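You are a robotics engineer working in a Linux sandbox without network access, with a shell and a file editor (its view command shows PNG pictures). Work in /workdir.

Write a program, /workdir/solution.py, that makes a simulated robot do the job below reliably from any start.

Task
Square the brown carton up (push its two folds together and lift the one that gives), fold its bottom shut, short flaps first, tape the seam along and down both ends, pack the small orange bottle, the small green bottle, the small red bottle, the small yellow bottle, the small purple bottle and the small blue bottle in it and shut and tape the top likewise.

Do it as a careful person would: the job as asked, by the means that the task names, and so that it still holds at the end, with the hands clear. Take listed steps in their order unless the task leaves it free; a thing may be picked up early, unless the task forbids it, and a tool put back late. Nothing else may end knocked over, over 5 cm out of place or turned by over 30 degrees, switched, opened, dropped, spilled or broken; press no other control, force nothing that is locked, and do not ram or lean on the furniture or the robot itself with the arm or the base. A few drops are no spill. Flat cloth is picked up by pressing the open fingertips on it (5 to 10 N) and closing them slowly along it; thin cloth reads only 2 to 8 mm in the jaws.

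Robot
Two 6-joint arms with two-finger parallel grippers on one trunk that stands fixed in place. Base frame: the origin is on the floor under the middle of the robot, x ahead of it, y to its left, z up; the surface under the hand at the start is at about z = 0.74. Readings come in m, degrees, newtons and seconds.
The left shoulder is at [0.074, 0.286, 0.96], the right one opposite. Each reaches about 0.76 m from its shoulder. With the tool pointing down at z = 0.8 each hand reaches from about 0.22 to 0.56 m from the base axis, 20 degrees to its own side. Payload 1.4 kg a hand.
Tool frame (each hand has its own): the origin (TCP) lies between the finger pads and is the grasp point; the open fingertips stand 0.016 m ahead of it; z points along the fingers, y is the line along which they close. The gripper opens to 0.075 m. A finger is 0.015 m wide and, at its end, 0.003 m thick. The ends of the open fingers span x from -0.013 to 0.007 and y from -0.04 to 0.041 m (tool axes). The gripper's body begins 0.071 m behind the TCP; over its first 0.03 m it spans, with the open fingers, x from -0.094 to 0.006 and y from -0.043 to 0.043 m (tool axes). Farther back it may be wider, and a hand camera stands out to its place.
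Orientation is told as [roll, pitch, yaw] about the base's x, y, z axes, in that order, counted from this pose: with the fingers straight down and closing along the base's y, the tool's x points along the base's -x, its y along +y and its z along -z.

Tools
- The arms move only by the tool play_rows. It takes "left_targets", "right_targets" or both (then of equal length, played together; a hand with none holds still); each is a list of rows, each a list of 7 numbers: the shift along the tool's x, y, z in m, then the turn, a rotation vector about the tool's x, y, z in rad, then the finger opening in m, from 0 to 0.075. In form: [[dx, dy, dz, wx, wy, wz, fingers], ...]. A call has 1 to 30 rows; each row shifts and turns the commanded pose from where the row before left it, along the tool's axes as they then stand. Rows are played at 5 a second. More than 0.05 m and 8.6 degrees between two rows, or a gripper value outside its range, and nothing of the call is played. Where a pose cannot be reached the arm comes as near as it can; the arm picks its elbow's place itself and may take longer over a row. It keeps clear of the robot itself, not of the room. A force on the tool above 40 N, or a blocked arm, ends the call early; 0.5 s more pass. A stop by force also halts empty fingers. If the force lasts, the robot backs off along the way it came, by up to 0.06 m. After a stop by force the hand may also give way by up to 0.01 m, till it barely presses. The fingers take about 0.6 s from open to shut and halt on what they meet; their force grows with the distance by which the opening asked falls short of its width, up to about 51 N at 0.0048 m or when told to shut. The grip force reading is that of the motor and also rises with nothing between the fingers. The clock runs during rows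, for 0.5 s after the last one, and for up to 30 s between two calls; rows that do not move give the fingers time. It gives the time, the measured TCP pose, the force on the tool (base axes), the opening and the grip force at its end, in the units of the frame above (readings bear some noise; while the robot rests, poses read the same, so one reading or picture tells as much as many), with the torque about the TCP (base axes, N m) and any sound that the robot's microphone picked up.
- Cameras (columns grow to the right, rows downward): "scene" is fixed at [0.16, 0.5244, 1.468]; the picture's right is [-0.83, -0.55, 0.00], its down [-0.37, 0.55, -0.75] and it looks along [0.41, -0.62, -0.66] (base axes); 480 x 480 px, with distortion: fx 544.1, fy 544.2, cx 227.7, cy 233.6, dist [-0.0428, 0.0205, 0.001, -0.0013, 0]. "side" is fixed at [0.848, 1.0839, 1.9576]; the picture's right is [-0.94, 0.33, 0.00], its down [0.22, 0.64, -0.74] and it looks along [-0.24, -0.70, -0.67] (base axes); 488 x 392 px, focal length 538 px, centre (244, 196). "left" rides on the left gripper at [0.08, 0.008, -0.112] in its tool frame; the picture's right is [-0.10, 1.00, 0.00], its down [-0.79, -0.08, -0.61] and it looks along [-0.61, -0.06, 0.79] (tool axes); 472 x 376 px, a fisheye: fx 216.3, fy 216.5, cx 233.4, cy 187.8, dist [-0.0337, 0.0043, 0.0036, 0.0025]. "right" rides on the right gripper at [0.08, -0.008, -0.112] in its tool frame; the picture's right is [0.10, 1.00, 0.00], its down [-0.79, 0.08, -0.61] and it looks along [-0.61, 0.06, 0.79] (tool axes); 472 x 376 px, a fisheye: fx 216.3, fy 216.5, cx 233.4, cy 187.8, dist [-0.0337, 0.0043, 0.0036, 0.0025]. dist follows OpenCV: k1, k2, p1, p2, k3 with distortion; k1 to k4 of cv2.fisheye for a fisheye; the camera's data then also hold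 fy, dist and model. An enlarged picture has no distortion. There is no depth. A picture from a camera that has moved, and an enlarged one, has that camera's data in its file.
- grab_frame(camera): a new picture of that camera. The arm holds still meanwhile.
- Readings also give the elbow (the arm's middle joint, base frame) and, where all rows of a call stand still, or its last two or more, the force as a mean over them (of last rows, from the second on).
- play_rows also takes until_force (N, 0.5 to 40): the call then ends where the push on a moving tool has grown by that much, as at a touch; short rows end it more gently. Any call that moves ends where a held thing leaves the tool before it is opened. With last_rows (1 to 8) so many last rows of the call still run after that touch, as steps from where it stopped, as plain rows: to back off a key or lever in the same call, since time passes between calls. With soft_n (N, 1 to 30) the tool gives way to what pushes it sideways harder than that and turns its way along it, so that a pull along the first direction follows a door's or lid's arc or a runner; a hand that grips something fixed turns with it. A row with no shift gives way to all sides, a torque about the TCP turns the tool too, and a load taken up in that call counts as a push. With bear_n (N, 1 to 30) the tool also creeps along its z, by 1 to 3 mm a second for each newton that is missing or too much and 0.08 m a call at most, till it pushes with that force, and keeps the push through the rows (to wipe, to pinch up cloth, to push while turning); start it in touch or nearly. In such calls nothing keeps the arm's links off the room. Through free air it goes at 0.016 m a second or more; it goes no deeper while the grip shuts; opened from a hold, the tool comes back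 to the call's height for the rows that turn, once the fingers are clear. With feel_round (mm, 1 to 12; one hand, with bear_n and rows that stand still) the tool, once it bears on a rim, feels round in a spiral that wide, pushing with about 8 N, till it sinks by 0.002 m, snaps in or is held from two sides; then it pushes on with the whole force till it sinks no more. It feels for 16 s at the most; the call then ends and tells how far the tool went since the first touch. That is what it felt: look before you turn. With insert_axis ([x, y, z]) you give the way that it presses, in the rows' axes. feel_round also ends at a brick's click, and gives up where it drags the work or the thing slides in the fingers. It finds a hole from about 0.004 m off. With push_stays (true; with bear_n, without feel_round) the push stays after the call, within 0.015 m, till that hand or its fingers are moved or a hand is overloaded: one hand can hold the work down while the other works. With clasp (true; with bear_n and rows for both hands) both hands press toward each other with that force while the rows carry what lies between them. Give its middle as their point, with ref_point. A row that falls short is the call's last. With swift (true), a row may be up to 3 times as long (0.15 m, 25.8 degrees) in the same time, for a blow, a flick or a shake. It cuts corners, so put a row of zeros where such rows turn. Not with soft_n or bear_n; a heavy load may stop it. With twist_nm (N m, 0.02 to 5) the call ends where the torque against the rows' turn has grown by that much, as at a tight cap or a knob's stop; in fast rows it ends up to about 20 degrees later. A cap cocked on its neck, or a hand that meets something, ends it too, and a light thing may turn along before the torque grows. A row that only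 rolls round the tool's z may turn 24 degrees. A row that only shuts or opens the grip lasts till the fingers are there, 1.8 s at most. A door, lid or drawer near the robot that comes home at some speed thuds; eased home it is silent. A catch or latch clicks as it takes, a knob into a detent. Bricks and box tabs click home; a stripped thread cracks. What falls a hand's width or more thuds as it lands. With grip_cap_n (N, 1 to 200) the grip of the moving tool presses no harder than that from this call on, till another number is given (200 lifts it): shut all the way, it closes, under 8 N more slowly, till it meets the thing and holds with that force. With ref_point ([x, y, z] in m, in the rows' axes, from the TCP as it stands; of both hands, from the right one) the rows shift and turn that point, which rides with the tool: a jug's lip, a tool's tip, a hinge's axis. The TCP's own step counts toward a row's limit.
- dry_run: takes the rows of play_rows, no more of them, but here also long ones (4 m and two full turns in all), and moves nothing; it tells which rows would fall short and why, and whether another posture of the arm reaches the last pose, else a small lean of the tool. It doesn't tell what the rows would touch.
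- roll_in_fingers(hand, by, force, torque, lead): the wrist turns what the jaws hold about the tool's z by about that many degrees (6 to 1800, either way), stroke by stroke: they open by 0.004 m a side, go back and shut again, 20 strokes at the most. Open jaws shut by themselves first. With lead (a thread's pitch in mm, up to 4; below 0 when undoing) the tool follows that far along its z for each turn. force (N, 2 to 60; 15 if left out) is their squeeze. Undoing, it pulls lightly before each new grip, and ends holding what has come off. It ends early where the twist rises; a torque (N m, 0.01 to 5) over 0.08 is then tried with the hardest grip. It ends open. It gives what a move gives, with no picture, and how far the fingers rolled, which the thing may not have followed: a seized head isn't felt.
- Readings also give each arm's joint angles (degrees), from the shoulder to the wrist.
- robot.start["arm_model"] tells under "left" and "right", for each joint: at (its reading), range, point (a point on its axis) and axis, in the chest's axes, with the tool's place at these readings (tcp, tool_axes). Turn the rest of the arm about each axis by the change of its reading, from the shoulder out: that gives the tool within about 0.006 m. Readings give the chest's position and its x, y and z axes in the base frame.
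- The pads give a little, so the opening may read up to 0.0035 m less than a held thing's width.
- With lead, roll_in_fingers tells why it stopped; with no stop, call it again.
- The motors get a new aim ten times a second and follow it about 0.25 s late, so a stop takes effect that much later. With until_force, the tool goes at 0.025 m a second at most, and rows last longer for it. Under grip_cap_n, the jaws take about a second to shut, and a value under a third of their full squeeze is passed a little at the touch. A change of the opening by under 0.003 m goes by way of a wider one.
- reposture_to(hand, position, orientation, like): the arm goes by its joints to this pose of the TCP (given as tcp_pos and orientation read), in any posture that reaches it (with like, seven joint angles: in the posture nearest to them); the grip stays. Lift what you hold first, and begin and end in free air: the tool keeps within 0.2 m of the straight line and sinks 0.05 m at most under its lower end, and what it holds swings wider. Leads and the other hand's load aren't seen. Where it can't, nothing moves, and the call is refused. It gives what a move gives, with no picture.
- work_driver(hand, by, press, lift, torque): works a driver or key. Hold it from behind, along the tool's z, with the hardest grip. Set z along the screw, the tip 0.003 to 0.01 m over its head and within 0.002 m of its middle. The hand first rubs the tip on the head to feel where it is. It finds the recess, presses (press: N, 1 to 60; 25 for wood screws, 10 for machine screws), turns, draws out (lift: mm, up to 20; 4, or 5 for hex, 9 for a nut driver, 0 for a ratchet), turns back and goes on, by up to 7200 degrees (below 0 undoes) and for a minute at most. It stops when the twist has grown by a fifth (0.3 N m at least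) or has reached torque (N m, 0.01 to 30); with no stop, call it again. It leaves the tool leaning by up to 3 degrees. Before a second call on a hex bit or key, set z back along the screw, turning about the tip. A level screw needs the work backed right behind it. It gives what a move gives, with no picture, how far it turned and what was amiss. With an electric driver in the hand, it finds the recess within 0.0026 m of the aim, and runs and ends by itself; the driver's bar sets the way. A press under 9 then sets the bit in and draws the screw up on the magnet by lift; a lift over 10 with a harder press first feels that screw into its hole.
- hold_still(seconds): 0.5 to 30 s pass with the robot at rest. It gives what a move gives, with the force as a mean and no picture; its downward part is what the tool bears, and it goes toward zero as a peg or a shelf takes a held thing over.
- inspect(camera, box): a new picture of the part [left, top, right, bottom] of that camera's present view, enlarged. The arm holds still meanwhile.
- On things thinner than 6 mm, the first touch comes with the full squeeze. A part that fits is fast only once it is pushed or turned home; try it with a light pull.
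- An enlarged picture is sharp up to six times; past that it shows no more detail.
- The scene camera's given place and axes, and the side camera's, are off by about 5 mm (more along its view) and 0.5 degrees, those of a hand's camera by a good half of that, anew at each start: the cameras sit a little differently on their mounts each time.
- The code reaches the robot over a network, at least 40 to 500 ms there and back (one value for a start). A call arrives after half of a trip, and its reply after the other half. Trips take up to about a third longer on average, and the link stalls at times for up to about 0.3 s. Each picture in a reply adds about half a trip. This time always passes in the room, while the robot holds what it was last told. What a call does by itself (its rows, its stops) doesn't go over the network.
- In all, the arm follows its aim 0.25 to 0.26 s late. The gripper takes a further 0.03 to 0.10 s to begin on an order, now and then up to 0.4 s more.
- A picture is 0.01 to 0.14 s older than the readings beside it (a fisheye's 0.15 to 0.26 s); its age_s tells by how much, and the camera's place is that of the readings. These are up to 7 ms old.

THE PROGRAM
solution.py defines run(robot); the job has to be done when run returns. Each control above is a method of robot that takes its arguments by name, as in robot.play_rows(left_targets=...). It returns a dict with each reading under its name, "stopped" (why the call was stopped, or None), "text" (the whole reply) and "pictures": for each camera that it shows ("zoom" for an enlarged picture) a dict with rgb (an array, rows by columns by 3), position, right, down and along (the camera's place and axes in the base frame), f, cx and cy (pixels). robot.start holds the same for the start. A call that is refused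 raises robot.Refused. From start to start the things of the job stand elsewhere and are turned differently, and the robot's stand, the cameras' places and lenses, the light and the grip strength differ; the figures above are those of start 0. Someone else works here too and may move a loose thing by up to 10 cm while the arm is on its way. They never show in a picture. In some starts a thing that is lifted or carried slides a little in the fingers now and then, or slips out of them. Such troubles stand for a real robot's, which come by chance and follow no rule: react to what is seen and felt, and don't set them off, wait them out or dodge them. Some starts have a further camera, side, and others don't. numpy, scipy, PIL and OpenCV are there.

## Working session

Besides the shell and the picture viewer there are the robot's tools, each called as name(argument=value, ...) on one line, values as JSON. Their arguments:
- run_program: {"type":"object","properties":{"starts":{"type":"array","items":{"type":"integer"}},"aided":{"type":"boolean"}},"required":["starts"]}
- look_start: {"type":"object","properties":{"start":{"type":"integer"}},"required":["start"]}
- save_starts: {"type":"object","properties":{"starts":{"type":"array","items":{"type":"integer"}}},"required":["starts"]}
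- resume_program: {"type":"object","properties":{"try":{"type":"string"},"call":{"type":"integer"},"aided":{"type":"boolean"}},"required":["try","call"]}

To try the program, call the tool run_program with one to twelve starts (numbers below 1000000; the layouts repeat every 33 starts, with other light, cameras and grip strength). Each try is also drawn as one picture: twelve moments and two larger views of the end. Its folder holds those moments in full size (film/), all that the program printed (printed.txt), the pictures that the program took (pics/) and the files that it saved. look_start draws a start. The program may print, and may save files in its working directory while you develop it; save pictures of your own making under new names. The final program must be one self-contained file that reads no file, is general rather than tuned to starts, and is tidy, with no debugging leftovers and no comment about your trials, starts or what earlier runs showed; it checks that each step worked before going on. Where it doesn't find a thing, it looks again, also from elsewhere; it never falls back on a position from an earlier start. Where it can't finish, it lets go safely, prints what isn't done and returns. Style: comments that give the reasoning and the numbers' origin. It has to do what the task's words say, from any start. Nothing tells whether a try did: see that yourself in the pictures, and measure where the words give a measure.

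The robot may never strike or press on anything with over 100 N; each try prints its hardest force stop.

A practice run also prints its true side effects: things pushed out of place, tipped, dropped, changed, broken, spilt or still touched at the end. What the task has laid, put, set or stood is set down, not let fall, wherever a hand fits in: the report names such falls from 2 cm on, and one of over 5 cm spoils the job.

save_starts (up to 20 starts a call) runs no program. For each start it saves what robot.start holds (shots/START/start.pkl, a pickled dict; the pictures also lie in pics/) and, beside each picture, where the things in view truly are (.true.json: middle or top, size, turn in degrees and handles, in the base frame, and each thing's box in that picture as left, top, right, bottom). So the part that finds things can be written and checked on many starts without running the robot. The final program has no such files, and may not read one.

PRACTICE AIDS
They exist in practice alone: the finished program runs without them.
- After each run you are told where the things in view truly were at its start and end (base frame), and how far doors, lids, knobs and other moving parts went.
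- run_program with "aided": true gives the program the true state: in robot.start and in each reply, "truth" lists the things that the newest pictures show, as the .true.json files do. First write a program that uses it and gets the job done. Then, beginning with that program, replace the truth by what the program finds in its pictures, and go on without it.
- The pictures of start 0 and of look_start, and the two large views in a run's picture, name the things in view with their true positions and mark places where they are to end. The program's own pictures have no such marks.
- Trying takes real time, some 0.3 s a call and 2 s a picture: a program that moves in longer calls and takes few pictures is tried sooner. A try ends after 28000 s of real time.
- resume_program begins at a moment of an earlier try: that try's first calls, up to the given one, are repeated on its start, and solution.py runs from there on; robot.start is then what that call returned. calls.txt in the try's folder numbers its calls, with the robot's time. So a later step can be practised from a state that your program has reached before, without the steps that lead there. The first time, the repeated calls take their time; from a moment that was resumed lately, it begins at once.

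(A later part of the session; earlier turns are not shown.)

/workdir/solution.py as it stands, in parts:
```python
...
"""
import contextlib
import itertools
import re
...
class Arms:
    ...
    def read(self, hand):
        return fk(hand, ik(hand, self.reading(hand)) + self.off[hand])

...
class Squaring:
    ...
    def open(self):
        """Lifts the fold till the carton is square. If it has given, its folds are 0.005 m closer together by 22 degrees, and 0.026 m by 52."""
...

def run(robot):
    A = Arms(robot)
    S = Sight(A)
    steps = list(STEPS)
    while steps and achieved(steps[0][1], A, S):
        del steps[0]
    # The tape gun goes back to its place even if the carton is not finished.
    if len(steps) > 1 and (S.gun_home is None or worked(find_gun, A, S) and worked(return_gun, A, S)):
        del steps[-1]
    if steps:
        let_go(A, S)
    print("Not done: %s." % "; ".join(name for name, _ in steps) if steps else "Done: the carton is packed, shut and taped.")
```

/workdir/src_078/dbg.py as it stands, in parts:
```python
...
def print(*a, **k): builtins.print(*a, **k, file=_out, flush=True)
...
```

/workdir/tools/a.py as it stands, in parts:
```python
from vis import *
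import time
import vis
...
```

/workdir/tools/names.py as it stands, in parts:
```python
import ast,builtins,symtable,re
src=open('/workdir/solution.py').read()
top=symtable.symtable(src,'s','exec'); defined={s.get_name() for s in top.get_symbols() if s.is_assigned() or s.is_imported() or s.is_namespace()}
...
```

```bash
cd /workdir; python3 - <<'E'
import re
t=open('final_078.py').read()
assert t.count('\ndef run(robot):')==1
t=t.replace('\ndef run(robot):','\ndef job(robot):')+'''

class TimeIsUp(BaseException):
    pass


class Timed:
    """The robot, for a limited number of seconds."""

    def __init__(self, robot, seconds):
        self.robot, self.end = robot, time.time() + seconds

    def __getattr__(self, name):
        if name == "grab_frame" and time.time() > self.end:
            raise TimeIsUp
        return getattr(self.robot, name)


def run(robot):
    try:
        job(Timed(robot, 3030))
    except TimeIsUp:
        print("Not done: the time is up.")
'''
t=t.replace('import contextlib','import contextlib\nimport time',1)
assert 'import time' in t
open('solution.py','w').write(t)
E
python3 -c "import solution; print(solution.run, solution.time)"; diff final_078.py solution.py | head -12; sed -n '/^def job/,/^class TimeIsUp/p' solution.py
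```

```text
<function run at 0x7fb2827605e0> <module 'time' (built-in)>
10a11
> import time
2234c2235
< def run(robot):
---
> def job(robot):
2245a2247,2269
> 
> 
> class TimeIsUp(BaseException):
>     pass
> 
def job(robot):
    A = Arms(robot)
    S = Sight(A)
    steps = list(STEPS)
    while steps and achieved(steps[0][1], A, S):
        del steps[0]
    # The tape gun goes back to its place even if the carton is not finished.
    if len(steps) > 1 and (S.gun_home is None or worked(find_gun, A, S) and worked(return_gun, A, S)):
        del steps[-1]
    if steps:
        let_go(A, S)
    print("Not done: %s." % "; ".join(name for name, _ in steps) if steps else "Done: the carton is packed, shut and taped.")


class TimeIsUp(BaseException):
```

run_program(starts=[2124,2125,2126,2127,2128,2129,2130,2131,2132,2133])

```text
start 2124: the program ran to its end; ended at 1435 s after 923 calls; force stops 0; side effects: none; picture: runs/078_start2124/film.png
truly, at the start (base frame, m): brown carton middle [0.403, 0.099, 0.742], turned -119.0 degrees; small orange bottle middle [0.445, -0.36, 0.793], turned -21.0 degrees; brown carton inside top [0.354, 0.126, 0.798], turned -119.0 degrees; small green bottle middle [0.513, -0.149, 0.793], turned 44.0 degrees; small red bottle middle [0.261, -0.19, 0.793], turned -33.0 degrees; small yellow bottle middle [0.376, -0.194, 0.793], turned -130.0 degrees; small purple bottle middle [0.25, -0.272, 0.793], turned 164.0 degrees; small blue bottle middle [0.486, -0.245, 0.793], turned -25.0 degrees; brown carton back bottom flap middle [0.271, 0.046, 0.749], turned to 0.0 degrees (shut 90.0, open 0.0); brown carton right bottom flap middle [0.262, 0.023, 0.744], turned to -0.0 degrees (shut 90.0, open 0.0); brown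 carton back wall middle [0.351, 0.003, 0.749], turned to 178.0 degrees (shut 90.0, open 0.0); brown carton right wall middle [0.338, -0.019, 0.744], turned to 2.0 degrees (shut 90.0, open 0.0); brown carton front bottom flap middle [0.324, 0.143, 0.742], turned to 0.0 degrees (shut 90.0, open 0.0); brown carton left bottom flap middle [0.339, 0.163, 0.748], turned to 0.0 degrees (shut 90.0, open 0.0); brown carton back top flap middle [0.43, -0.041, 0.749], turned to 0.0 degrees (shut 90.0, open 0.0); brown carton left wall middle [0.416, 0.121, 0.748], turned to 2.0 degrees (shut 90.0, open 0.0)
truly, at the end (base frame, m): brown carton middle [0.396, 0.064, 0.804], turned 25.0 degrees; small orange bottle middle [0.453, 0.062, 0.801], turned 103.0 degrees; brown carton inside top [0.42, 0.012, 0.748], turned 25.0 degrees; small green bottle middle [0.467, 0.022, 0.801], turned 138.0 degrees; small red bottle middle [0.357, 0.013, 0.801], turned 17.0 degrees; small yellow bottle middle [0.379, -0.026, 0.801], turned -28.0 degrees; small purple bottle middle [0.403, 0.036, 0.797], turned -139.0 degrees; folded blue t-shirt middle [0.345, 0.615, 0.771], turned -179.0 degrees; folded white t-shirt middle [0.351, 0.61, 0.75], turned 179.0 degrees; blue tape gun middle [0.393, 0.305, 0.769], turned 4.0 degrees; brown carton left top flap middle [0.371, -0.011, 0.863], turned to 89.8 degrees (shut 90.0, open 0.0); brown carton left wall middle [0.346, -0.022, 0.804], turned to 89.9 degrees (shut 90.0, open 0.0); brown carton back top flap middle [0.432, -0.014, 0.867], turned to 90.3 degrees (shut 90.0, open 0.0); brown carton back wall middle [0.444, -0.04, 0.804], turned to 90.1 degrees (shut 90.0, open 0.0)
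truly, parts that move: brown carton back bottom flap turns from 90 (shut) to 0 (open) degrees: 0 at the start, -83.3 to 90.4 on the way, 90 at the end; brown carton right bottom flap turns from 90 (shut) to 0 (open) degrees: -0 at the start, -0 to 105.7 on the way, 89.7 at the end; brown carton back wall turns from 90 (shut) to 0 (open) degrees: 178 at the start, 45 to 178 on the way, 90.1 at the end; brown carton right wall turns from 90 (shut) to 0 (open) degrees: 2 at the start, 2 to 135 on the way, 89.9 at the end; brown carton front bottom flap turns from 90 (shut) to 0 (open) degrees: 0 at the start, -19.7 to 90.4 on the way, 90 at the end; brown carton left bottom flap turns from 90 (shut) to 0 (open) degrees: 0 at the start, 0 to 99.3 on the way, 89.6 at the end; brown carton back top flap turns from 90 (shut) to 0 (open) degrees: 0 at the start, -1.9 to 90.4 on the way, 90.3 at the end; brown carton left wall turns from 90 (shut) to 0 (open) degrees: 2 at the start, 2 to 135 on the way, 89.9 at the end
Done: the carton is packed, shut and taped.

start 2125: the program ran to its end; ended at 977 s after 566 calls; force stops 0; side effects: none; picture: runs/078_start2125/film.png
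truly, at the start (base frame, m): brown carton middle [0.433, 0.014, 0.742], turned -113.0 degrees; small orange bottle middle [0.377, -0.202, 0.793], turned -178.0 degrees; brown carton inside top [0.381, 0.036, 0.798], turned -113.0 degrees; small green bottle middle [0.453, -0.345, 0.793], turned -99.0 degrees; small red bottle middle [0.567, -0.35, 0.793], turned -61.0 degrees; small yellow bottle middle [0.5, -0.189, 0.793], turned 2.0 degrees; small purple bottle middle [0.439, -0.269, 0.793], turned 168.0 degrees; small blue bottle middle [0.635, -0.196, 0.793], turned -81.0 degrees; brown carton left bottom flap middle [0.363, 0.071, 0.748], turned to 0.0 degrees (shut 90.0, open 0.0); brown carton front bottom flap middle [0.35, 0.049, 0.742], turned to 0.0 degrees (shut 90.0, open 0.0); brown carton back bottom flap middle [0.307, -0.052, 0.749], turned to 0.0 degrees (shut 90.0, open 0.0); brown carton right bottom flap middle [0.301, -0.077, 0.744], turned to -0.0 degrees (shut 90.0, open 0.0); brown carton left wall middle [0.443, 0.037, 0.748], turned to 2.0 degrees (shut 90.0, open 0.0); brown carton back wall middle [0.391, -0.087, 0.749], turned to 178.0 degrees (shut 90.0, open 0.0); brown carton right wall middle [0.381, -0.111, 0.744], turned to 2.0 degrees (shut 90.0, open 0.0); brown carton left top flap middle [0.523, 0.003, 0.748], turned to 0.0 degrees (shut 90.0, open 0.0)
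truly, at the end (base frame, m): brown carton middle [0.388, -0.106, 0.742], turned -95.0 degrees; small orange bottle middle [0.583, -0.273, 0.793], turned 167.0 degrees; brown carton inside top [0.332, -0.101, 0.798], turned -95.0 degrees; small green bottle middle [0.615, -0.302, 0.793], turned -69.0 degrees; small red bottle middle [0.606, -0.22, 0.793], turned -3.0 degrees; small yellow bottle middle [0.613, -0.379, 0.793], turned -40.0 degrees; small purple bottle middle [0.577, -0.433, 0.793], turned 134.0 degrees; small blue bottle middle [0.64, -0.19, 0.793], turned -78.0 degrees; brown carton right bottom flap middle [0.294, -0.193, 0.796], turned to 0.8 degrees (shut 90.0, open 0.0); brown carton right wall middle [0.38, -0.201, 0.797], turned to 75.5 degrees (shut 90.0, open 0.0); brown carton back bottom flap middle [0.296, -0.126, 0.852], turned to 0.0 degrees (shut 90.0, open 0.0); brown carton back wall middle [0.386, -0.133, 0.852], turned to 104.5 degrees (shut 90.0, open 0.0); brown carton right top flap middle [0.467, -0.208, 0.796], turned to 0.7 degrees (shut 90.0, open 0.0); brown carton back top flap middle [0.477, -0.141, 0.852], turned to 0.0 degrees (shut 90.0, open 0.0); folded blue t-shirt middle [0.445, 0.565, 0.771], turned -179.0 degrees; folded white t-shirt middle [0.451, 0.56, 0.75], turned 179.0 degrees
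truly, parts that move: brown carton left bottom flap turns from 90 (shut) to 0 (open) degrees: 0 at the start, 0 to 0 on the way, 0 at the end; brown carton front bottom flap turns from 90 (shut) to 0 (open) degrees: 0 at the start, 0 to 0.1 on the way, 0.1 at the end; brown carton back bottom flap turns from 90 (shut) to 0 (open) degrees: 0 at the start, 0 to 0 on the way, 0 at the end; brown carton right bottom flap turns from 90 (shut) to 0 (open) degrees: -0 at the start, -0 to 0.9 on the way, 0.8 at the end; brown carton left wall turns from 90 (shut) to 0 (open) degrees: 2 at the start, 2 to 122.8 on the way, 75.5 at the end; brown carton back wall turns from 90 (shut) to 0 (open) degrees: 178 at the start, 57.2 to 178 on the way, 104.5 at the end; brown carton right wall turns from 90 (shut) to 0 (open) degrees: 2 at the start, 2 to 122.8 on the way, 75.5 at the end; brown carton left top flap turns from 90 (shut) to 0 (open) degrees: 0 at the start, 0 to 2.9 on the way, 1.3 at the end
Trouble: the left fingertip has slipped off its fold.
Trouble: the left fingertip has slipped off its fold.
Trouble: the orange bottle could not be gripped.
Trouble: the orange bottle could not be gripped.
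Trouble: the orange bottle could not be gripped.
Trouble: the orange bottle could not be gripped.
Trouble: the orange bottle could not be gripped.
Not done: square the carton up; shut and tape the bottom; turn the carton over; pack the bottles; shut and tape the top.

start 2126: the program ran to its end; ended at 1727 s after 1017 calls; force stops 0; side effects: none; picture: runs/078_start2126/film.png
truly, at the start (base frame, m): brown carton middle [0.396, -0.028, 0.742], turned -2.0 degrees; small orange bottle middle [0.636, -0.356, 0.793], turned -66.0 degrees; brown carton inside top [0.394, -0.085, 0.798], turned -2.0 degrees; small green bottle middle [0.354, -0.329, 0.793], turned 156.0 degrees; small red bottle middle [0.519, -0.384, 0.793], turned -69.0 degrees; small yellow bottle middle [0.445, -0.221, 0.793], turned -47.0 degrees; small purple bottle middle [0.358, -0.455, 0.793], turned 166.0 degrees; small blue bottle middle [0.532, -0.292, 0.793], turned 179.0 degrees; blue tape gun middle [0.443, 0.252, 0.769], turned -1.0 degrees; folded blue t-shirt middle [0.395, 0.515, 0.771], turned -179.0 degrees; brown carton left bottom flap middle [0.368, -0.114, 0.748], turned to 0.0 degrees (shut 90.0, open 0.0); folded white t-shirt middle [0.401, 0.51, 0.75], turned 179.0 degrees; brown carton front bottom flap middle [0.393, -0.119, 0.742], turned to 0.0 degrees (shut 90.0, open 0.0); brown carton left top flap middle [0.374, 0.06, 0.748], turned to 0.0 degrees (shut 90.0, open 0.0); brown carton front top flap middle [0.399, 0.063, 0.742], turned to 0.0 degrees (shut 90.0, open 0.0); brown carton back bottom flap middle [0.503, -0.123, 0.749], turned to 0.0 degrees (shut 90.0, open 0.0)
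truly, at the end (base frame, m): brown carton middle [0.4, 0.073, 0.804], turned 24.0 degrees; small orange bottle middle [0.454, 0.072, 0.801], turned 74.0 degrees; brown carton inside top [0.422, 0.021, 0.748], turned 24.0 degrees; small green bottle middle [0.476, 0.034, 0.801], turned -76.0 degrees; small red bottle middle [0.362, 0.027, 0.801], turned 66.0 degrees; small yellow bottle middle [0.38, -0.021, 0.801], turned 39.0 degrees; small purple bottle middle [0.406, 0.047, 0.797], turned -157.0 degrees; small blue bottle middle [0.43, 0.002, 0.797], turned -72.0 degrees; folded blue t-shirt middle [0.395, 0.515, 0.771], turned -179.0 degrees; folded white t-shirt middle [0.401, 0.51, 0.75], turned 179.0 degrees; brown carton left top flap middle [0.374, 0.0, 0.863], turned to 89.8 degrees (shut 90.0, open 0.0); brown carton left wall middle [0.348, -0.012, 0.804], turned to 89.3 degrees (shut 90.0, open 0.0); brown carton back top flap middle [0.435, -0.005, 0.867], turned to 90.2 degrees (shut 90.0, open 0.0); brown carton back wall middle [0.446, -0.031, 0.804], turned to 90.7 degrees (shut 90.0, open 0.0)
truly, parts that move: brown carton left bottom flap turns from 90 (shut) to 0 (open) degrees: 0 at the start, 0 to 95.6 on the way, 89.6 at the end; brown carton front bottom flap turns from 90 (shut) to 0 (open) degrees: 0 at the start, -4.8 to 90.4 on the way, 90 at the end; brown carton left top flap turns from 90 (shut) to 0 (open) degrees: 0 at the start, -4.1 to 99 on the way, 89.8 at the end; brown carton front top flap turns from 90 (shut) to 0 (open) degrees: 0 at the start, -4.4 to 90.4 on the way, 90.3 at the end; brown carton back bottom flap turns from 90 (shut) to 0 (open) degrees: 0 at the start, -83.4 to 90.4 on the way, 90 at the end; brown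 carton left wall turns from 90 (shut) to 0 (open) degrees: 2 at the start, 2 to 135 on the way, 89.3 at the end; brown carton back wall turns from 90 (shut) to 0 (open) degrees: 178 at the start, 45 to 178 on the way, 90.7 at the end; brown carton back top flap turns from 90 (shut) to 0 (open) degrees: 0 at the start, -1.6 to 90.4 on the way, 90.2 at the end
Trouble: the held thing left the tool.
Done: the carton is packed, shut and taped.

start 2127: the program ran to its end; ended at 1381 s after 933 calls; force stops 0; side effects: none; picture: runs/078_start2127/film.png
truly, at the start (base frame, m): brown carton middle [0.398, 0.033, 0.742], turned -108.0 degrees; small orange bottle middle [0.585, -0.178, 0.793], turned -168.0 degrees; brown carton inside top [0.344, 0.051, 0.798], turned -108.0 degrees; small green bottle middle [0.323, -0.258, 0.793], turned 176.0 degrees; small red bottle middle [0.502, -0.167, 0.793], turned -89.0 degrees; small yellow bottle middle [0.452, -0.247, 0.793], turned -144.0 degrees; small purple bottle middle [0.519, -0.357, 0.793], turned -19.0 degrees; small blue bottle middle [0.422, -0.33, 0.793], turned -62.0 degrees; brown carton back bottom flap middle [0.278, -0.043, 0.749], turned to 0.0 degrees (shut 90.0, open 0.0); brown carton front bottom flap middle [0.312, 0.061, 0.742], turned to 0.0 degrees (shut 90.0, open 0.0); brown carton left bottom flap middle [0.323, 0.084, 0.748], turned to 0.0 degrees (shut 90.0, open 0.0); brown carton right bottom flap middle [0.274, -0.068, 0.744], turned to -0.0 degrees (shut 90.0, open 0.0); brown carton back wall middle [0.364, -0.071, 0.749], turned to 178.0 degrees (shut 90.0, open 0.0); brown carton left wall middle [0.406, 0.057, 0.748], turned to 2.0 degrees (shut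 90.0, open 0.0); brown carton right wall middle [0.356, -0.095, 0.744], turned to 2.0 degrees (shut 90.0, open 0.0); brown carton back top flap middle [0.45, -0.099, 0.749], turned to 0.0 degrees (shut 90.0, open 0.0)
truly, at the end (base frame, m): brown carton middle [0.399, 0.077, 0.804], turned 24.0 degrees; small orange bottle middle [0.456, 0.077, 0.801], turned -83.0 degrees; brown carton inside top [0.421, 0.025, 0.748], turned 24.0 degrees; small green bottle middle [0.476, 0.04, 0.801], turned -84.0 degrees; small red bottle middle [0.361, 0.033, 0.801], turned 19.0 degrees; small yellow bottle middle [0.39, -0.025, 0.801], turned -124.0 degrees; small purple bottle middle [0.406, 0.052, 0.797], turned 111.0 degrees; small blue bottle middle [0.423, 0.013, 0.797], turned 56.0 degrees; folded blue t-shirt middle [0.395, 0.565, 0.771], turned -179.0 degrees; folded white t-shirt middle [0.401, 0.56, 0.75], turned 179.0 degrees; brown carton left top flap middle [0.372, 0.003, 0.863], turned to 89.9 degrees (shut 90.0, open 0.0); brown carton back top flap middle [0.432, -0.002, 0.867], turned to 90.4 degrees (shut 90.0, open 0.0); brown carton left wall middle [0.346, -0.008, 0.804], turned to 90.5 degrees (shut 90.0, open 0.0); brown carton back wall middle [0.443, -0.027, 0.804], turned to 89.5 degrees (shut 90.0, open 0.0)
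truly, parts that move: brown carton back bottom flap turns from 90 (shut) to 0 (open) degrees: 0 at the start, -82.9 to 90.4 on the way, 90 at the end; brown carton front bottom flap turns from 90 (shut) to 0 (open) degrees: 0 at the start, -1.5 to 90.4 on the way, 90 at the end; brown carton left bottom flap turns from 90 (shut) to 0 (open) degrees: 0 at the start, 0 to 100.2 on the way, 89.6 at the end; brown carton right bottom flap turns from 90 (shut) to 0 (open) degrees: -0 at the start, -0 to 105.5 on the way, 89.6 at the end; brown carton back wall turns from 90 (shut) to 0 (open) degrees: 178 at the start, 45 to 178 on the way, 89.5 at the end; brown carton left wall turns from 90 (shut) to 0 (open) degrees: 2 at the start, 2 to 135 on the way, 90.5 at the end; brown carton right wall turns from 90 (shut) to 0 (open) degrees: 2 at the start, 2 to 102.8 on the way, 90.5 at the end; brown carton back top flap turns from 90 (shut) to 0 (open) degrees: 0 at the start, -1.2 to 90.4 on the way, 90.4 at the end
Trouble: the held thing left the tool.
Trouble: the held thing left the tool.
Done: the carton is packed, shut and taped.

start 2128: the program ran to its end; ended at 1346 s after 778 calls; force stops 0; side effects: none; picture: runs/078_start2128/film.png
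truly, at the start (base frame, m): brown carton middle [0.422, -0.027, 0.742], turned -123.0 degrees; small orange bottle middle [0.551, -0.389, 0.793], turned -177.0 degrees; brown carton inside top [0.374, 0.003, 0.798], turned -123.0 degrees; small green bottle middle [0.293, -0.275, 0.793], turned 11.0 degrees; small red bottle middle [0.45, -0.335, 0.793], turned -41.0 degrees; small yellow bottle middle [0.353, -0.345, 0.793], turned 110.0 degrees; small purple bottle middle [0.351, -0.475, 0.793], turned -109.0 degrees; small blue bottle middle [0.369, -0.257, 0.793], turned -44.0 degrees; blue tape gun middle [0.459, 0.237, 0.769], turned 7.0 degrees; folded blue t-shirt middle [0.395, 0.515, 0.771], turned -179.0 degrees; folded white t-shirt middle [0.401, 0.51, 0.75], turned 179.0 degrees; brown carton back top flap middle [0.438, -0.169, 0.749], turned to 0.0 degrees (shut 90.0, open 0.0); brown carton right wall middle [0.348, -0.141, 0.744], turned to 2.0 degrees (shut 90.0, open 0.0); brown carton left bottom flap middle [0.363, 0.041, 0.748], turned to 0.0 degrees (shut 90.0, open 0.0); brown carton back wall middle [0.362, -0.12, 0.749], turned to 178.0 degrees (shut 90.0, open 0.0); brown carton front bottom flap middle [0.346, 0.022, 0.742], turned to 0.0 degrees (shut 90.0, open 0.0)
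truly, at the end (base frame, m): brown carton middle [0.396, 0.062, 0.804], turned 22.0 degrees; small orange bottle middle [0.453, 0.06, 0.801], turned -56.0 degrees; brown carton inside top [0.417, 0.01, 0.748], turned 22.0 degrees; small green bottle middle [0.469, 0.022, 0.801], turned 112.0 degrees; small red bottle middle [0.352, 0.017, 0.801], turned 88.0 degrees; small yellow bottle middle [0.382, -0.038, 0.801], turned 146.0 degrees; small blue bottle middle [0.429, -0.015, 0.797], turned 62.0 degrees; folded blue t-shirt middle [0.395, 0.515, 0.771], turned -179.0 degrees; folded white t-shirt middle [0.401, 0.51, 0.75], turned 179.0 degrees; brown carton left top flap middle [0.367, -0.011, 0.863], turned to 89.8 degrees (shut 90.0, open 0.0); brown carton left wall middle [0.341, -0.021, 0.804], turned to 90.4 degrees (shut 90.0, open 0.0); brown carton back top flap middle [0.427, -0.017, 0.867], turned to 90.3 degrees (shut 90.0, open 0.0); brown carton back wall middle [0.438, -0.043, 0.804], turned to 89.6 degrees (shut 90.0, open 0.0)
truly, parts that move: brown carton back top flap turns from 90 (shut) to 0 (open) degrees: 0 at the start, -1.1 to 90.4 on the way, 90.3 at the end; brown carton right wall turns from 90 (shut) to 0 (open) degrees: 2 at the start, 2 to 99.2 on the way, 90.4 at the end; brown carton left bottom flap turns from 90 (shut) to 0 (open) degrees: 0 at the start, 0 to 96.7 on the way, 89.6 at the end; brown carton back wall turns from 90 (shut) to 0 (open) degrees: 178 at the start, 45 to 178 on the way, 89.6 at the end; brown carton front bottom flap turns from 90 (shut) to 0 (open) degrees: 0 at the start, -1.8 to 90.4 on the way, 90 at the end; brown carton right bottom flap turns from 90 (shut) to 0 (open) degrees: -0 at the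 start, -0 to 101.8 on the way, 89.7 at the end; brown carton back bottom flap turns from 90 (shut) to 0 (open) degrees: 0 at the start, -83.5 to 90.4 on the way, 90 at the end; brown carton front top flap turns from 90 (shut) to 0 (open) degrees: 0 at the start, -3.5 to 90.4 on the way, 90.3 at the end
Done: the carton is packed, shut and taped.

start 2129: the program ran to its end; ended at 1562 s after 899 calls; force stops 0; side effects: none; picture: runs/078_start2129/film.png
truly, at the start (base frame, m): brown carton middle [0.475, 0.127, 0.742], turned -65.0 degrees; small orange bottle middle [0.685, -0.05, 0.793], turned 119.0 degrees; brown carton inside top [0.424, 0.104, 0.798], turned -65.0 degrees; small green bottle middle [0.473, -0.124, 0.793], turned 90.0 degrees; small red bottle middle [0.408, -0.203, 0.793], turned 134.0 degrees; small yellow bottle middle [0.56, -0.181, 0.793], turned -71.0 degrees; small purple bottle middle [0.494, -0.257, 0.793], turned -139.0 degrees; small blue bottle middle [0.615, -0.278, 0.793], turned 176.0 degrees; brown carton left bottom flap middle [0.386, 0.113, 0.748], turned to 0.0 degrees (shut 90.0, open 0.0); brown carton front bottom flap middle [0.393, 0.089, 0.742], turned to 0.0 degrees (shut 90.0, open 0.0); brown carton back bottom flap middle [0.44, -0.011, 0.749], turned to 0.0 degrees (shut 90.0, open 0.0); brown carton left wall middle [0.465, 0.15, 0.748], turned to 2.0 degrees (shut 90.0, open 0.0); brown carton back wall middle [0.522, 0.028, 0.749], turned to 178.0 degrees (shut 90.0, open 0.0); brown carton left top flap middle [0.543, 0.187, 0.748], turned to 0.0 degrees (shut 90.0, open 0.0); brown carton front top flap middle [0.558, 0.166, 0.742], turned to 0.0 degrees (shut 90.0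, open 0.0); brown carton back top flap middle [0.604, 0.066, 0.749], turned to 0.0 degrees (shut 90.0, open 0.0)
truly, at the end (base frame, m): brown carton middle [0.416, 0.067, 0.804], turned 23.0 degrees; small orange bottle middle [0.475, 0.066, 0.801], turned -131.0 degrees; brown carton inside top [0.439, 0.014, 0.748], turned 23.0 degrees; small green bottle middle [0.492, 0.028, 0.801], turned -137.0 degrees; small red bottle middle [0.376, 0.021, 0.801], turned 139.0 degrees; small yellow bottle middle [0.405, -0.03, 0.801], turned -62.0 degrees; small purple bottle middle [0.421, 0.042, 0.797], turned -2.0 degrees; small blue bottle middle [0.452, -0.007, 0.797], turned -46.0 degrees; brown carton left top flap middle [0.389, -0.006, 0.863], turned to 89.9 degrees (shut 90.0, open 0.0); brown carton left wall middle [0.363, -0.018, 0.804], turned to 89.6 degrees (shut 90.0, open 0.0); brown carton back top flap middle [0.45, -0.012, 0.867], turned to 90.3 degrees (shut 90.0, open 0.0); brown carton back wall middle [0.461, -0.038, 0.804], turned to 90.4 degrees (shut 90.0, open 0.0); folded blue t-shirt middle [0.495, 0.615, 0.771], turned -179.0 degrees; folded white t-shirt middle [0.501, 0.61, 0.75], turned 179.0 degrees
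truly, parts that move: brown carton left bottom flap turns from 90 (shut) to 0 (open) degrees: 0 at the start, 0 to 99.8 on the way, 89.6 at the end; brown carton front bottom flap turns from 90 (shut) to 0 (open) degrees: 0 at the start, -5.1 to 90.4 on the way, 90 at the end; brown carton back bottom flap turns from 90 (shut) to 0 (open) degrees: 0 at the start, -83.2 to 90.4 on the way, 90 at the end; brown carton left wall turns from 90 (shut) to 0 (open) degrees: 2 at the start, 2 to 135 on the way, 89.6 at the end; brown carton back wall turns from 90 (shut) to 0 (open) degrees: 178 at the start, 45 to 178 on the way, 90.4 at the end; brown carton left top flap turns from 90 (shut) to 0 (open) degrees: 0 at the start, 0 to 98.5 on the way, 89.9 at the end; brown carton front top flap turns from 90 (shut) to 0 (open) degrees: 0 at the start, -3 to 90.4 on the way, 90.3 at the end; brown carton back top flap turns from 90 (shut) to 0 (open) degrees: 0 at the start, -1.4 to 90.4 on the way, 90.3 at the end
Trouble: the held thing left the tool.
Done: the carton is packed, shut and taped.

start 2130: the program ran to its end; ended at 1460 s after 890 calls; force stops 0; side effects: none; picture: runs/078_start2130/film.png
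truly, at the start (base frame, m): brown carton middle [0.435, 0.188, 0.742], turned -104.0 degrees; small orange bottle middle [0.619, 0.069, 0.793], turned 28.0 degrees; brown carton inside top [0.381, 0.202, 0.798], turned -104.0 degrees; small green bottle middle [0.523, -0.257, 0.793], turned -21.0 degrees; small red bottle middle [0.575, -0.15, 0.793], turned -141.0 degrees; small yellow bottle middle [0.592, -0.058, 0.793], turned 36.0 degrees; small purple bottle middle [0.477, -0.098, 0.793], turned 112.0 degrees; small blue bottle middle [0.363, -0.123, 0.793], turned -175.0 degrees; brown carton left bottom flap middle [0.357, 0.234, 0.748], turned to 0.0 degrees (shut 90.0, open 0.0); blue tape gun middle [0.508, 0.405, 0.769], turned 10.0 degrees; folded blue t-shirt middle [0.445, 0.665, 0.771], turned -179.0 degrees; brown carton front bottom flap middle [0.347, 0.21, 0.742], turned to 0.0 degrees (shut 90.0, open 0.0); folded white t-shirt middle [0.451, 0.66, 0.75], turned 179.0 degrees; brown carton left wall middle [0.442, 0.212, 0.748], turned to 2.0 degrees (shut 90.0, open 0.0); brown carton back bottom flap middle [0.32, 0.104, 0.749], turned to 0.0 degrees (shut 90.0, open 0.0); brown carton left top flap middle [0.526, 0.191, 0.748], turned to 0.0 degrees (shut 90.0, open 0.0)
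truly, at the end (base frame, m): brown carton middle [0.387, 0.069, 0.804], turned 20.0 degrees; small orange bottle middle [0.442, 0.064, 0.801], turned 116.0 degrees; small green bottle middle [0.459, 0.026, 0.801], turned 82.0 degrees; small red bottle middle [0.342, 0.026, 0.801], turned -40.0 degrees; small yellow bottle middle [0.363, -0.021, 0.801], turned 120.0 degrees; small purple bottle middle [0.39, 0.045, 0.797], turned -131.0 degrees; folded blue t-shirt middle [0.445, 0.665, 0.771], turned -179.0 degrees; folded white t-shirt middle [0.451, 0.66, 0.75], turned 179.0 degrees; brown carton left top flap middle [0.356, -0.003, 0.863], turned to 89.9 degrees (shut 90.0, open 0.0); brown carton back top flap middle [0.416, -0.012, 0.867], turned to 90.3 degrees (shut 90.0, open 0.0); brown carton left wall middle [0.33, -0.013, 0.804], turned to 90.4 degrees (shut 90.0, open 0.0); blue tape gun middle [0.484, 0.393, 0.769], turned 8.0 degrees; brown carton back wall middle [0.426, -0.038, 0.804], turned to 89.6 degrees (shut 90.0, open 0.0)
truly, parts that move: brown carton left bottom flap turns from 90 (shut) to 0 (open) degrees: 0 at the start, 0 to 97.9 on the way, 89.6 at the end; brown carton front bottom flap turns from 90 (shut) to 0 (open) degrees: 0 at the start, -19.8 to 90.4 on the way, 90 at the end; brown carton left wall turns from 90 (shut) to 0 (open) degrees: 2 at the start, 2 to 135 on the way, 90.4 at the end; brown carton back bottom flap turns from 90 (shut) to 0 (open) degrees: 0 at the start, -83.5 to 90.4 on the way, 89.9 at the end; brown carton left top flap turns from 90 (shut) to 0 (open) degrees: 0 at the start, -0.9 to 99.2 on the way, 89.9 at the end; brown carton right wall turns from 90 (shut) to 0 (open) degrees: 2 at the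 start, 2 to 135 on the way, 90.4 at the end; brown carton back top flap turns from 90 (shut) to 0 (open) degrees: 0 at the start, -2.4 to 90.4 on the way, 90.3 at the end; brown carton back wall turns from 90 (shut) to 0 (open) degrees: 178 at the start, 45 to 178 on the way, 89.6 at the end
Done: the carton is packed, shut and taped.

start 2131: the program ran to its end; ended at 1764 s after 1003 calls; force stops 0; side effects: none; picture: runs/078_start2131/film.png
truly, at the start (base frame, m): brown carton middle [0.447, 0.135, 0.742], turned -85.0 degrees; small orange bottle middle [0.331, -0.147, 0.793], turned -22.0 degrees; brown carton inside top [0.391, 0.129, 0.798], turned -85.0 degrees; small green bottle middle [0.441, -0.141, 0.793], turned 24.0 degrees; small red bottle middle [0.509, -0.13, 0.793], turned 82.0 degrees; small yellow bottle middle [0.325, -0.246, 0.793], turned 143.0 degrees; small purple bottle middle [0.576, -0.177, 0.793], turned 88.0 degrees; small blue bottle middle [0.538, -0.236, 0.793], turned -3.0 degrees; brown carton back bottom flap middle [0.366, 0.017, 0.749], turned to 0.0 degrees (shut 90.0, open 0.0); brown carton front bottom flap middle [0.357, 0.126, 0.742], turned to 0.0 degrees (shut 90.0, open 0.0); brown carton left bottom flap middle [0.358, 0.152, 0.748], turned to 0.0 degrees (shut 90.0, open 0.0); brown carton back wall middle [0.457, 0.025, 0.749], turned to 178.0 degrees (shut 90.0, open 0.0); brown carton left wall middle [0.445, 0.16, 0.748], turned to 2.0 degrees (shut 90.0, open 0.0); brown carton back top flap middle [0.547, 0.033, 0.749], turned to 0.0 degrees (shut 90.0, open 0.0); brown carton left top flap middle [0.531, 0.167, 0.748], turned to 0.0 degrees (shut 90.0, open 0.0); brown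 carton front top flap middle [0.537, 0.143, 0.742], turned to 0.0 degrees (shut 90.0, open 0.0)
truly, at the end (base frame, m): brown carton middle [0.402, 0.077, 0.804], turned 18.0 degrees; brown carton inside top [0.42, 0.023, 0.748], turned 18.0 degrees; small green bottle middle [0.477, 0.031, 0.801], turned 93.0 degrees; small red bottle middle [0.361, 0.03, 0.801], turned -160.0 degrees; small yellow bottle middle [0.382, -0.022, 0.801], turned 151.0 degrees; small purple bottle middle [0.409, 0.054, 0.797], turned 155.0 degrees; small blue bottle middle [0.437, 0.001, 0.797], turned 97.0 degrees; folded blue t-shirt middle [0.395, 0.615, 0.771], turned -179.0 degrees; folded white t-shirt middle [0.401, 0.61, 0.75], turned 179.0 degrees; brown carton left top flap middle [0.371, 0.009, 0.863], turned to 89.9 degrees (shut 90.0, open 0.0); brown carton back top flap middle [0.434, -0.002, 0.867], turned to 90.4 degrees (shut 90.0, open 0.0); brown carton left wall middle [0.345, -0.001, 0.804], turned to 86.6 degrees (shut 90.0, open 0.0); brown carton back wall middle [0.443, -0.029, 0.804], turned to 93.4 degrees (shut 90.0, open 0.0); blue tape gun middle [0.472, 0.358, 0.769], turned -6.0 degrees
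truly, parts that move: brown carton back bottom flap turns from 90 (shut) to 0 (open) degrees: 0 at the start, -83.6 to 90.4 on the way, 90 at the end; brown carton front bottom flap turns from 90 (shut) to 0 (open) degrees: 0 at the start, -3.3 to 90.4 on the way, 90 at the end; brown carton left bottom flap turns from 90 (shut) to 0 (open) degrees: 0 at the start, 0 to 106.9 on the way, 89.6 at the end; brown carton back wall turns from 90 (shut) to 0 (open) degrees: 178 at the start, 45 to 178 on the way, 93.4 at the end; brown carton left wall turns from 90 (shut) to 0 (open) degrees: 2 at the start, 2 to 135 on the way, 86.6 at the end; brown carton back top flap turns from 90 (shut) to 0 (open) degrees: 0 at the start, -1.3 to 90.4 on the way, 90.4 at the end; brown carton left top flap turns from 90 (shut) to 0 (open) degrees: 0 at the start, 0 to 99.6 on the way, 89.9 at the end; brown carton front top flap turns from 90 (shut) to 0 (open) degrees: 0 at the start, -1.8 to 90.4 on the way, 90.3 at the end
Trouble: the carton's folds have not given.
Trouble: the fingertip has slid off its place on the flap.
Done: the carton is packed, shut and taped.

start 2132: the program ran to its end; ended at 2322 s after 1189 calls; force stops 0; side effects: none; picture: runs/078_start2132/film.png
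truly, at the start (base frame, m): brown carton middle [0.483, 0.171, 0.742], turned -53.0 degrees; small orange bottle middle [0.457, -0.311, 0.793], turned -27.0 degrees; brown carton inside top [0.438, 0.136, 0.798], turned -53.0 degrees; small green bottle middle [0.488, -0.21, 0.793], turned 100.0 degrees; small red bottle middle [0.537, -0.085, 0.793], turned 12.0 degrees; small yellow bottle middle [0.651, -0.164, 0.793], turned 178.0 degrees; small purple bottle middle [0.384, -0.172, 0.793], turned 128.0 degrees; small blue bottle middle [0.669, -0.036, 0.793], turned -130.0 degrees; brown carton left bottom flap middle [0.399, 0.138, 0.748], turned to 0.0 degrees (shut 90.0, open 0.0); brown carton front bottom flap middle [0.411, 0.116, 0.742], turned to 0.0 degrees (shut 90.0, open 0.0); brown carton back bottom flap middle [0.478, 0.028, 0.749], turned to 0.0 degrees (shut 90.0, open 0.0); brown carton left wall middle [0.468, 0.191, 0.748], turned to 2.0 degrees (shut 90.0, open 0.0); brown carton back wall middle [0.55, 0.083, 0.749], turned to 178.0 degrees (shut 90.0, open 0.0); brown carton left top flap middle [0.537, 0.243, 0.748], turned to 0.0 degrees (shut 90.0, open 0.0); brown carton front top flap middle [0.556, 0.226, 0.742], turned to 0.0 degrees (shut 90.0, open 0.0); brown carton back top flap middle [0.622, 0.138, 0.749], turned to 0.0 degrees (shut 90.0, open 0.0)
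truly, at the end (base frame, m): brown carton middle [0.383, 0.066, 0.804], turned 20.0 degrees; small orange bottle middle [0.45, 0.056, 0.801], turned 32.0 degrees; brown carton inside top [0.402, 0.013, 0.748], turned 20.0 degrees; small green bottle middle [0.464, 0.011, 0.801], turned -163.0 degrees; small red bottle middle [0.343, 0.018, 0.801], turned 57.0 degrees; small yellow bottle middle [0.364, -0.034, 0.801], turned -147.0 degrees; small purple bottle middle [0.391, 0.033, 0.797], turned -147.0 degrees; small blue bottle middle [0.412, -0.013, 0.797], turned 40.0 degrees; folded blue t-shirt middle [0.445, 0.665, 0.771], turned -179.0 degrees; folded white t-shirt middle [0.451, 0.66, 0.75], turned 179.0 degrees; brown carton left top flap middle [0.354, -0.004, 0.863], turned to 89.8 degrees (shut 90.0, open 0.0); brown carton left wall middle [0.329, -0.015, 0.804], turned to 86.7 degrees (shut 90.0, open 0.0); brown carton back top flap middle [0.418, -0.012, 0.867], turned to 90.2 degrees (shut 90.0, open 0.0); brown carton back wall middle [0.428, -0.038, 0.804], turned to 93.3 degrees (shut 90.0, open 0.0); blue tape gun middle [0.488, 0.4, 0.769], turned -3.0 degrees
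truly, parts that move: brown carton left bottom flap turns from 90 (shut) to 0 (open) degrees: 0 at the start, 0 to 98.3 on the way, 89.6 at the end; brown carton front bottom flap turns from 90 (shut) to 0 (open) degrees: 0 at the start, -2.8 to 90.4 on the way, 90 at the end; brown carton back bottom flap turns from 90 (shut) to 0 (open) degrees: 0 at the start, -83.6 to 90.4 on the way, 90 at the end; brown carton left wall turns from 90 (shut) to 0 (open) degrees: 2 at the start, 2 to 135 on the way, 86.7 at the end; brown carton back wall turns from 90 (shut) to 0 (open) degrees: 178 at the start, 45 to 178 on the way, 93.3 at the end; brown carton left top flap turns from 90 (shut) to 0 (open) degrees: 0 at the start, -0.9 to 99.7 on the way, 89.8 at the end; brown carton front top flap turns from 90 (shut) to 0 (open) degrees: 0 at the start, -2.4 to 90.5 on the way, 90.2 at the end; brown carton back top flap turns from 90 (shut) to 0 (open) degrees: 0 at the start, -1.4 to 90.4 on the way, 90.2 at the end
Trouble: the carton's folds have not given.
Trouble: the carton's folds have not given.
Trouble: the carton's folds have not given.
Trouble: the held thing left the tool.
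Done: the carton is packed, shut and taped.

start 2133: the program ran to its end; ended at 995 s after 688 calls; force stops 5, the hardest at 46 N; side effects: none; picture: runs/078_start2133/film.png
truly, at the start (base frame, m): brown carton middle [0.488, 0.151, 0.742], turned -53.0 degrees; small orange bottle middle [0.653, -0.285, 0.793], turned -25.0 degrees; brown carton inside top [0.443, 0.117, 0.798], turned -53.0 degrees; small green bottle middle [0.452, -0.165, 0.793], turned 65.0 degrees; small red bottle middle [0.479, -0.082, 0.793], turned -73.0 degrees; small yellow bottle middle [0.616, -0.207, 0.793], turned -141.0 degrees; small purple bottle middle [0.426, -0.284, 0.793], turned -119.0 degrees; small blue bottle middle [0.542, -0.178, 0.793], turned 133.0 degrees; brown carton left bottom flap middle [0.403, 0.119, 0.748], turned to 0.0 degrees (shut 90.0, open 0.0); brown carton front bottom flap middle [0.415, 0.097, 0.742], turned to 0.0 degrees (shut 90.0, open 0.0); brown carton back bottom flap middle [0.481, 0.009, 0.749], turned to 0.0 degrees (shut 90.0, open 0.0); brown carton left wall middle [0.473, 0.171, 0.748], turned to 2.0 degrees (shut 90.0, open 0.0); brown carton back wall middle [0.554, 0.063, 0.749], turned to 178.0 degrees (shut 90.0, open 0.0); brown carton left top flap middle [0.543, 0.223, 0.748], turned to 0.0 degrees (shut 90.0, open 0.0); brown carton front top flap middle [0.561, 0.205, 0.742], turned to 0.0 degrees (shut 90.0, open 0.0); brown carton back top flap middle [0.627, 0.117, 0.749], turned to 0.0 degrees (shut 90.0, open 0.0)
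truly, at the end (base frame, m): brown carton middle [0.488, 0.151, 0.742], turned -53.0 degrees; small orange bottle middle [0.653, -0.285, 0.793], turned -25.0 degrees; brown carton inside top [0.443, 0.117, 0.798], turned -53.0 degrees; small green bottle middle [0.526, -0.255, 0.793], turned 7.0 degrees; small red bottle middle [0.448, -0.298, 0.793], turned -104.0 degrees; small yellow bottle middle [0.616, -0.207, 0.793], turned -141.0 degrees; small purple bottle middle [0.413, -0.276, 0.793], turned -122.0 degrees; small blue bottle middle [0.452, -0.189, 0.761], turned -50.0 degrees; folded blue t-shirt middle [0.495, 0.665, 0.771], turned -179.0 degrees; folded white t-shirt middle [0.501, 0.66, 0.75], turned 179.0 degrees
truly, parts that move: brown carton left bottom flap turns from 90 (shut) to 0 (open) degrees: 0 at the start, 0 to 0 on the way, 0 at the end; brown carton front bottom flap turns from 90 (shut) to 0 (open) degrees: 0 at the start, 0 to 0 on the way, 0 at the end; brown carton back bottom flap turns from 90 (shut) to 0 (open) degrees: 0 at the start, 0 to 0 on the way, 0 at the end; brown carton left wall turns from 90 (shut) to 0 (open) degrees: 2 at the start, 2 to 2 on the way, 2 at the end; brown carton back wall turns from 90 (shut) to 0 (open) degrees: 178 at the start, 178 to 178 on the way, 178 at the end; brown carton left top flap turns from 90 (shut) to 0 (open) degrees: 0 at the start, 0 to 0 on the way, 0 at the end; brown carton front top flap turns from 90 (shut) to 0 (open) degrees: 0 at the start, 0 to 0 on the way, 0 at the end; brown carton back top flap turns from 90 (shut) to 0 (open) degrees: 0 at the start, 0 to 0 on the way, 0 at the end
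Trouble: the blue bottle could not be gripped.
Trouble: the arm was blocked.
Trouble: the blue bottle could not be gripped.
Trouble: the arm was blocked (hand on something outside).
Trouble: the blue bottle could not be gripped.
Trouble: the force on the tool passed its limit at 40 N (the readings are from after the stop).
Trouble: the force on the tool passed its limit at 45 N (the readings are from after the stop).
Trouble: the force on the tool passed its limit at 46 N (the readings are from after the stop).
Trouble: the force on the tool passed its limit at 41 N (the readings are from after the stop).
Trouble: the force on the tool passed its limit at 40 N (the readings are from after the stop).
Not done: square the carton up; shut and tape the bottom; turn the carton over; pack the bottles; shut and tape the top.
```

```bash
cd /workdir; cp final_078.py solution.py; for s in $(seq 2124 2133); do echo "== $s"; cut -c1-110 runs/078_start$s/printed.txt; done; timeout 20 tools/seams 078 s078 $(seq 2124 2133) 2>&1 | tail -3
```

```text
== 2124
Done: the carton is packed, shut and taped.
== 2125
Trouble: the left fingertip has slipped off its fold.
Trouble: the left fingertip has slipped off its fold.
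Trouble: the orange bottle could not be gripped.
Trouble: the orange bottle could not be gripped.
Trouble: the orange bottle could not be gripped.
Trouble: the orange bottle could not be gripped.
Trouble: the orange bottle could not be gripped.
Not done: square the carton up; shut and tape the bottom; turn the carton over; pack the bottles; shut and tap
== 2126
Trouble: the held thing left the tool.
Done: the carton is packed, shut and taped.
== 2127
Trouble: the held thing left the tool.
Trouble: the held thing left the tool.
Done: the carton is packed, shut and taped.
== 2128
Done: the carton is packed, shut and taped.
== 2129
Trouble: the held thing left the tool.
Done: the carton is packed, shut and taped.
== 2130
Done: the carton is packed, shut and taped.
== 2131
Trouble: the carton's folds have not given.
Trouble: the fingertip has slid off its place on the flap.
Done: the carton is packed, shut and taped.
== 2132
Trouble: the carton's folds have not given.
Trouble: the carton's folds have not given.
Trouble: the carton's folds have not given.
Trouble: the held thing left the tool.
Done: the carton is packed, shut and taped.
== 2133
Trouble: the blue bottle could not be gripped.
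Trouble: the arm was blocked.
Trouble: the blue bottle could not be gripped.
Trouble: the arm was blocked (hand on something outside).
Trouble: the blue bottle could not be gripped.
Trouble: the force on the tool passed its limit at 40 N (the readings are from after the stop).
Trouble: the force on the tool passed its limit at 45 N (the readings are from after the stop).
Trouble: the force on the tool passed its limit at 46 N (the readings are from after the stop).
Trouble: the force on the tool passed its limit at 41 N (the readings are from after the stop).
Trouble: the force on the tool passed its limit at 40 N (the readings are from after the stop).
Not done: square the carton up; shut and tape the bottom; turn the carton over; pack the bottles; shut and tap
    return bound(*args, **kwds)
ValueError: attempt to get argmax of an empty sequence
```

View /workdir/v/s078.png

```text
The path /workdir/v/s078.png does not exist. Please provide a valid path.
```

```bash
cd /workdir; timeout 20 tools/seams 078 s078 2124 2126 2127 2128 2129 2130 2131 2132 2>&1 | tail -2; cmp solution.py final_078.py && python3 -c "import solution" && grep -c "TimeIsUp\|DBG\|MOCK" solution.py
```

```text
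2131 ['583', '1023']
2132 ['636', '1214']
0
```

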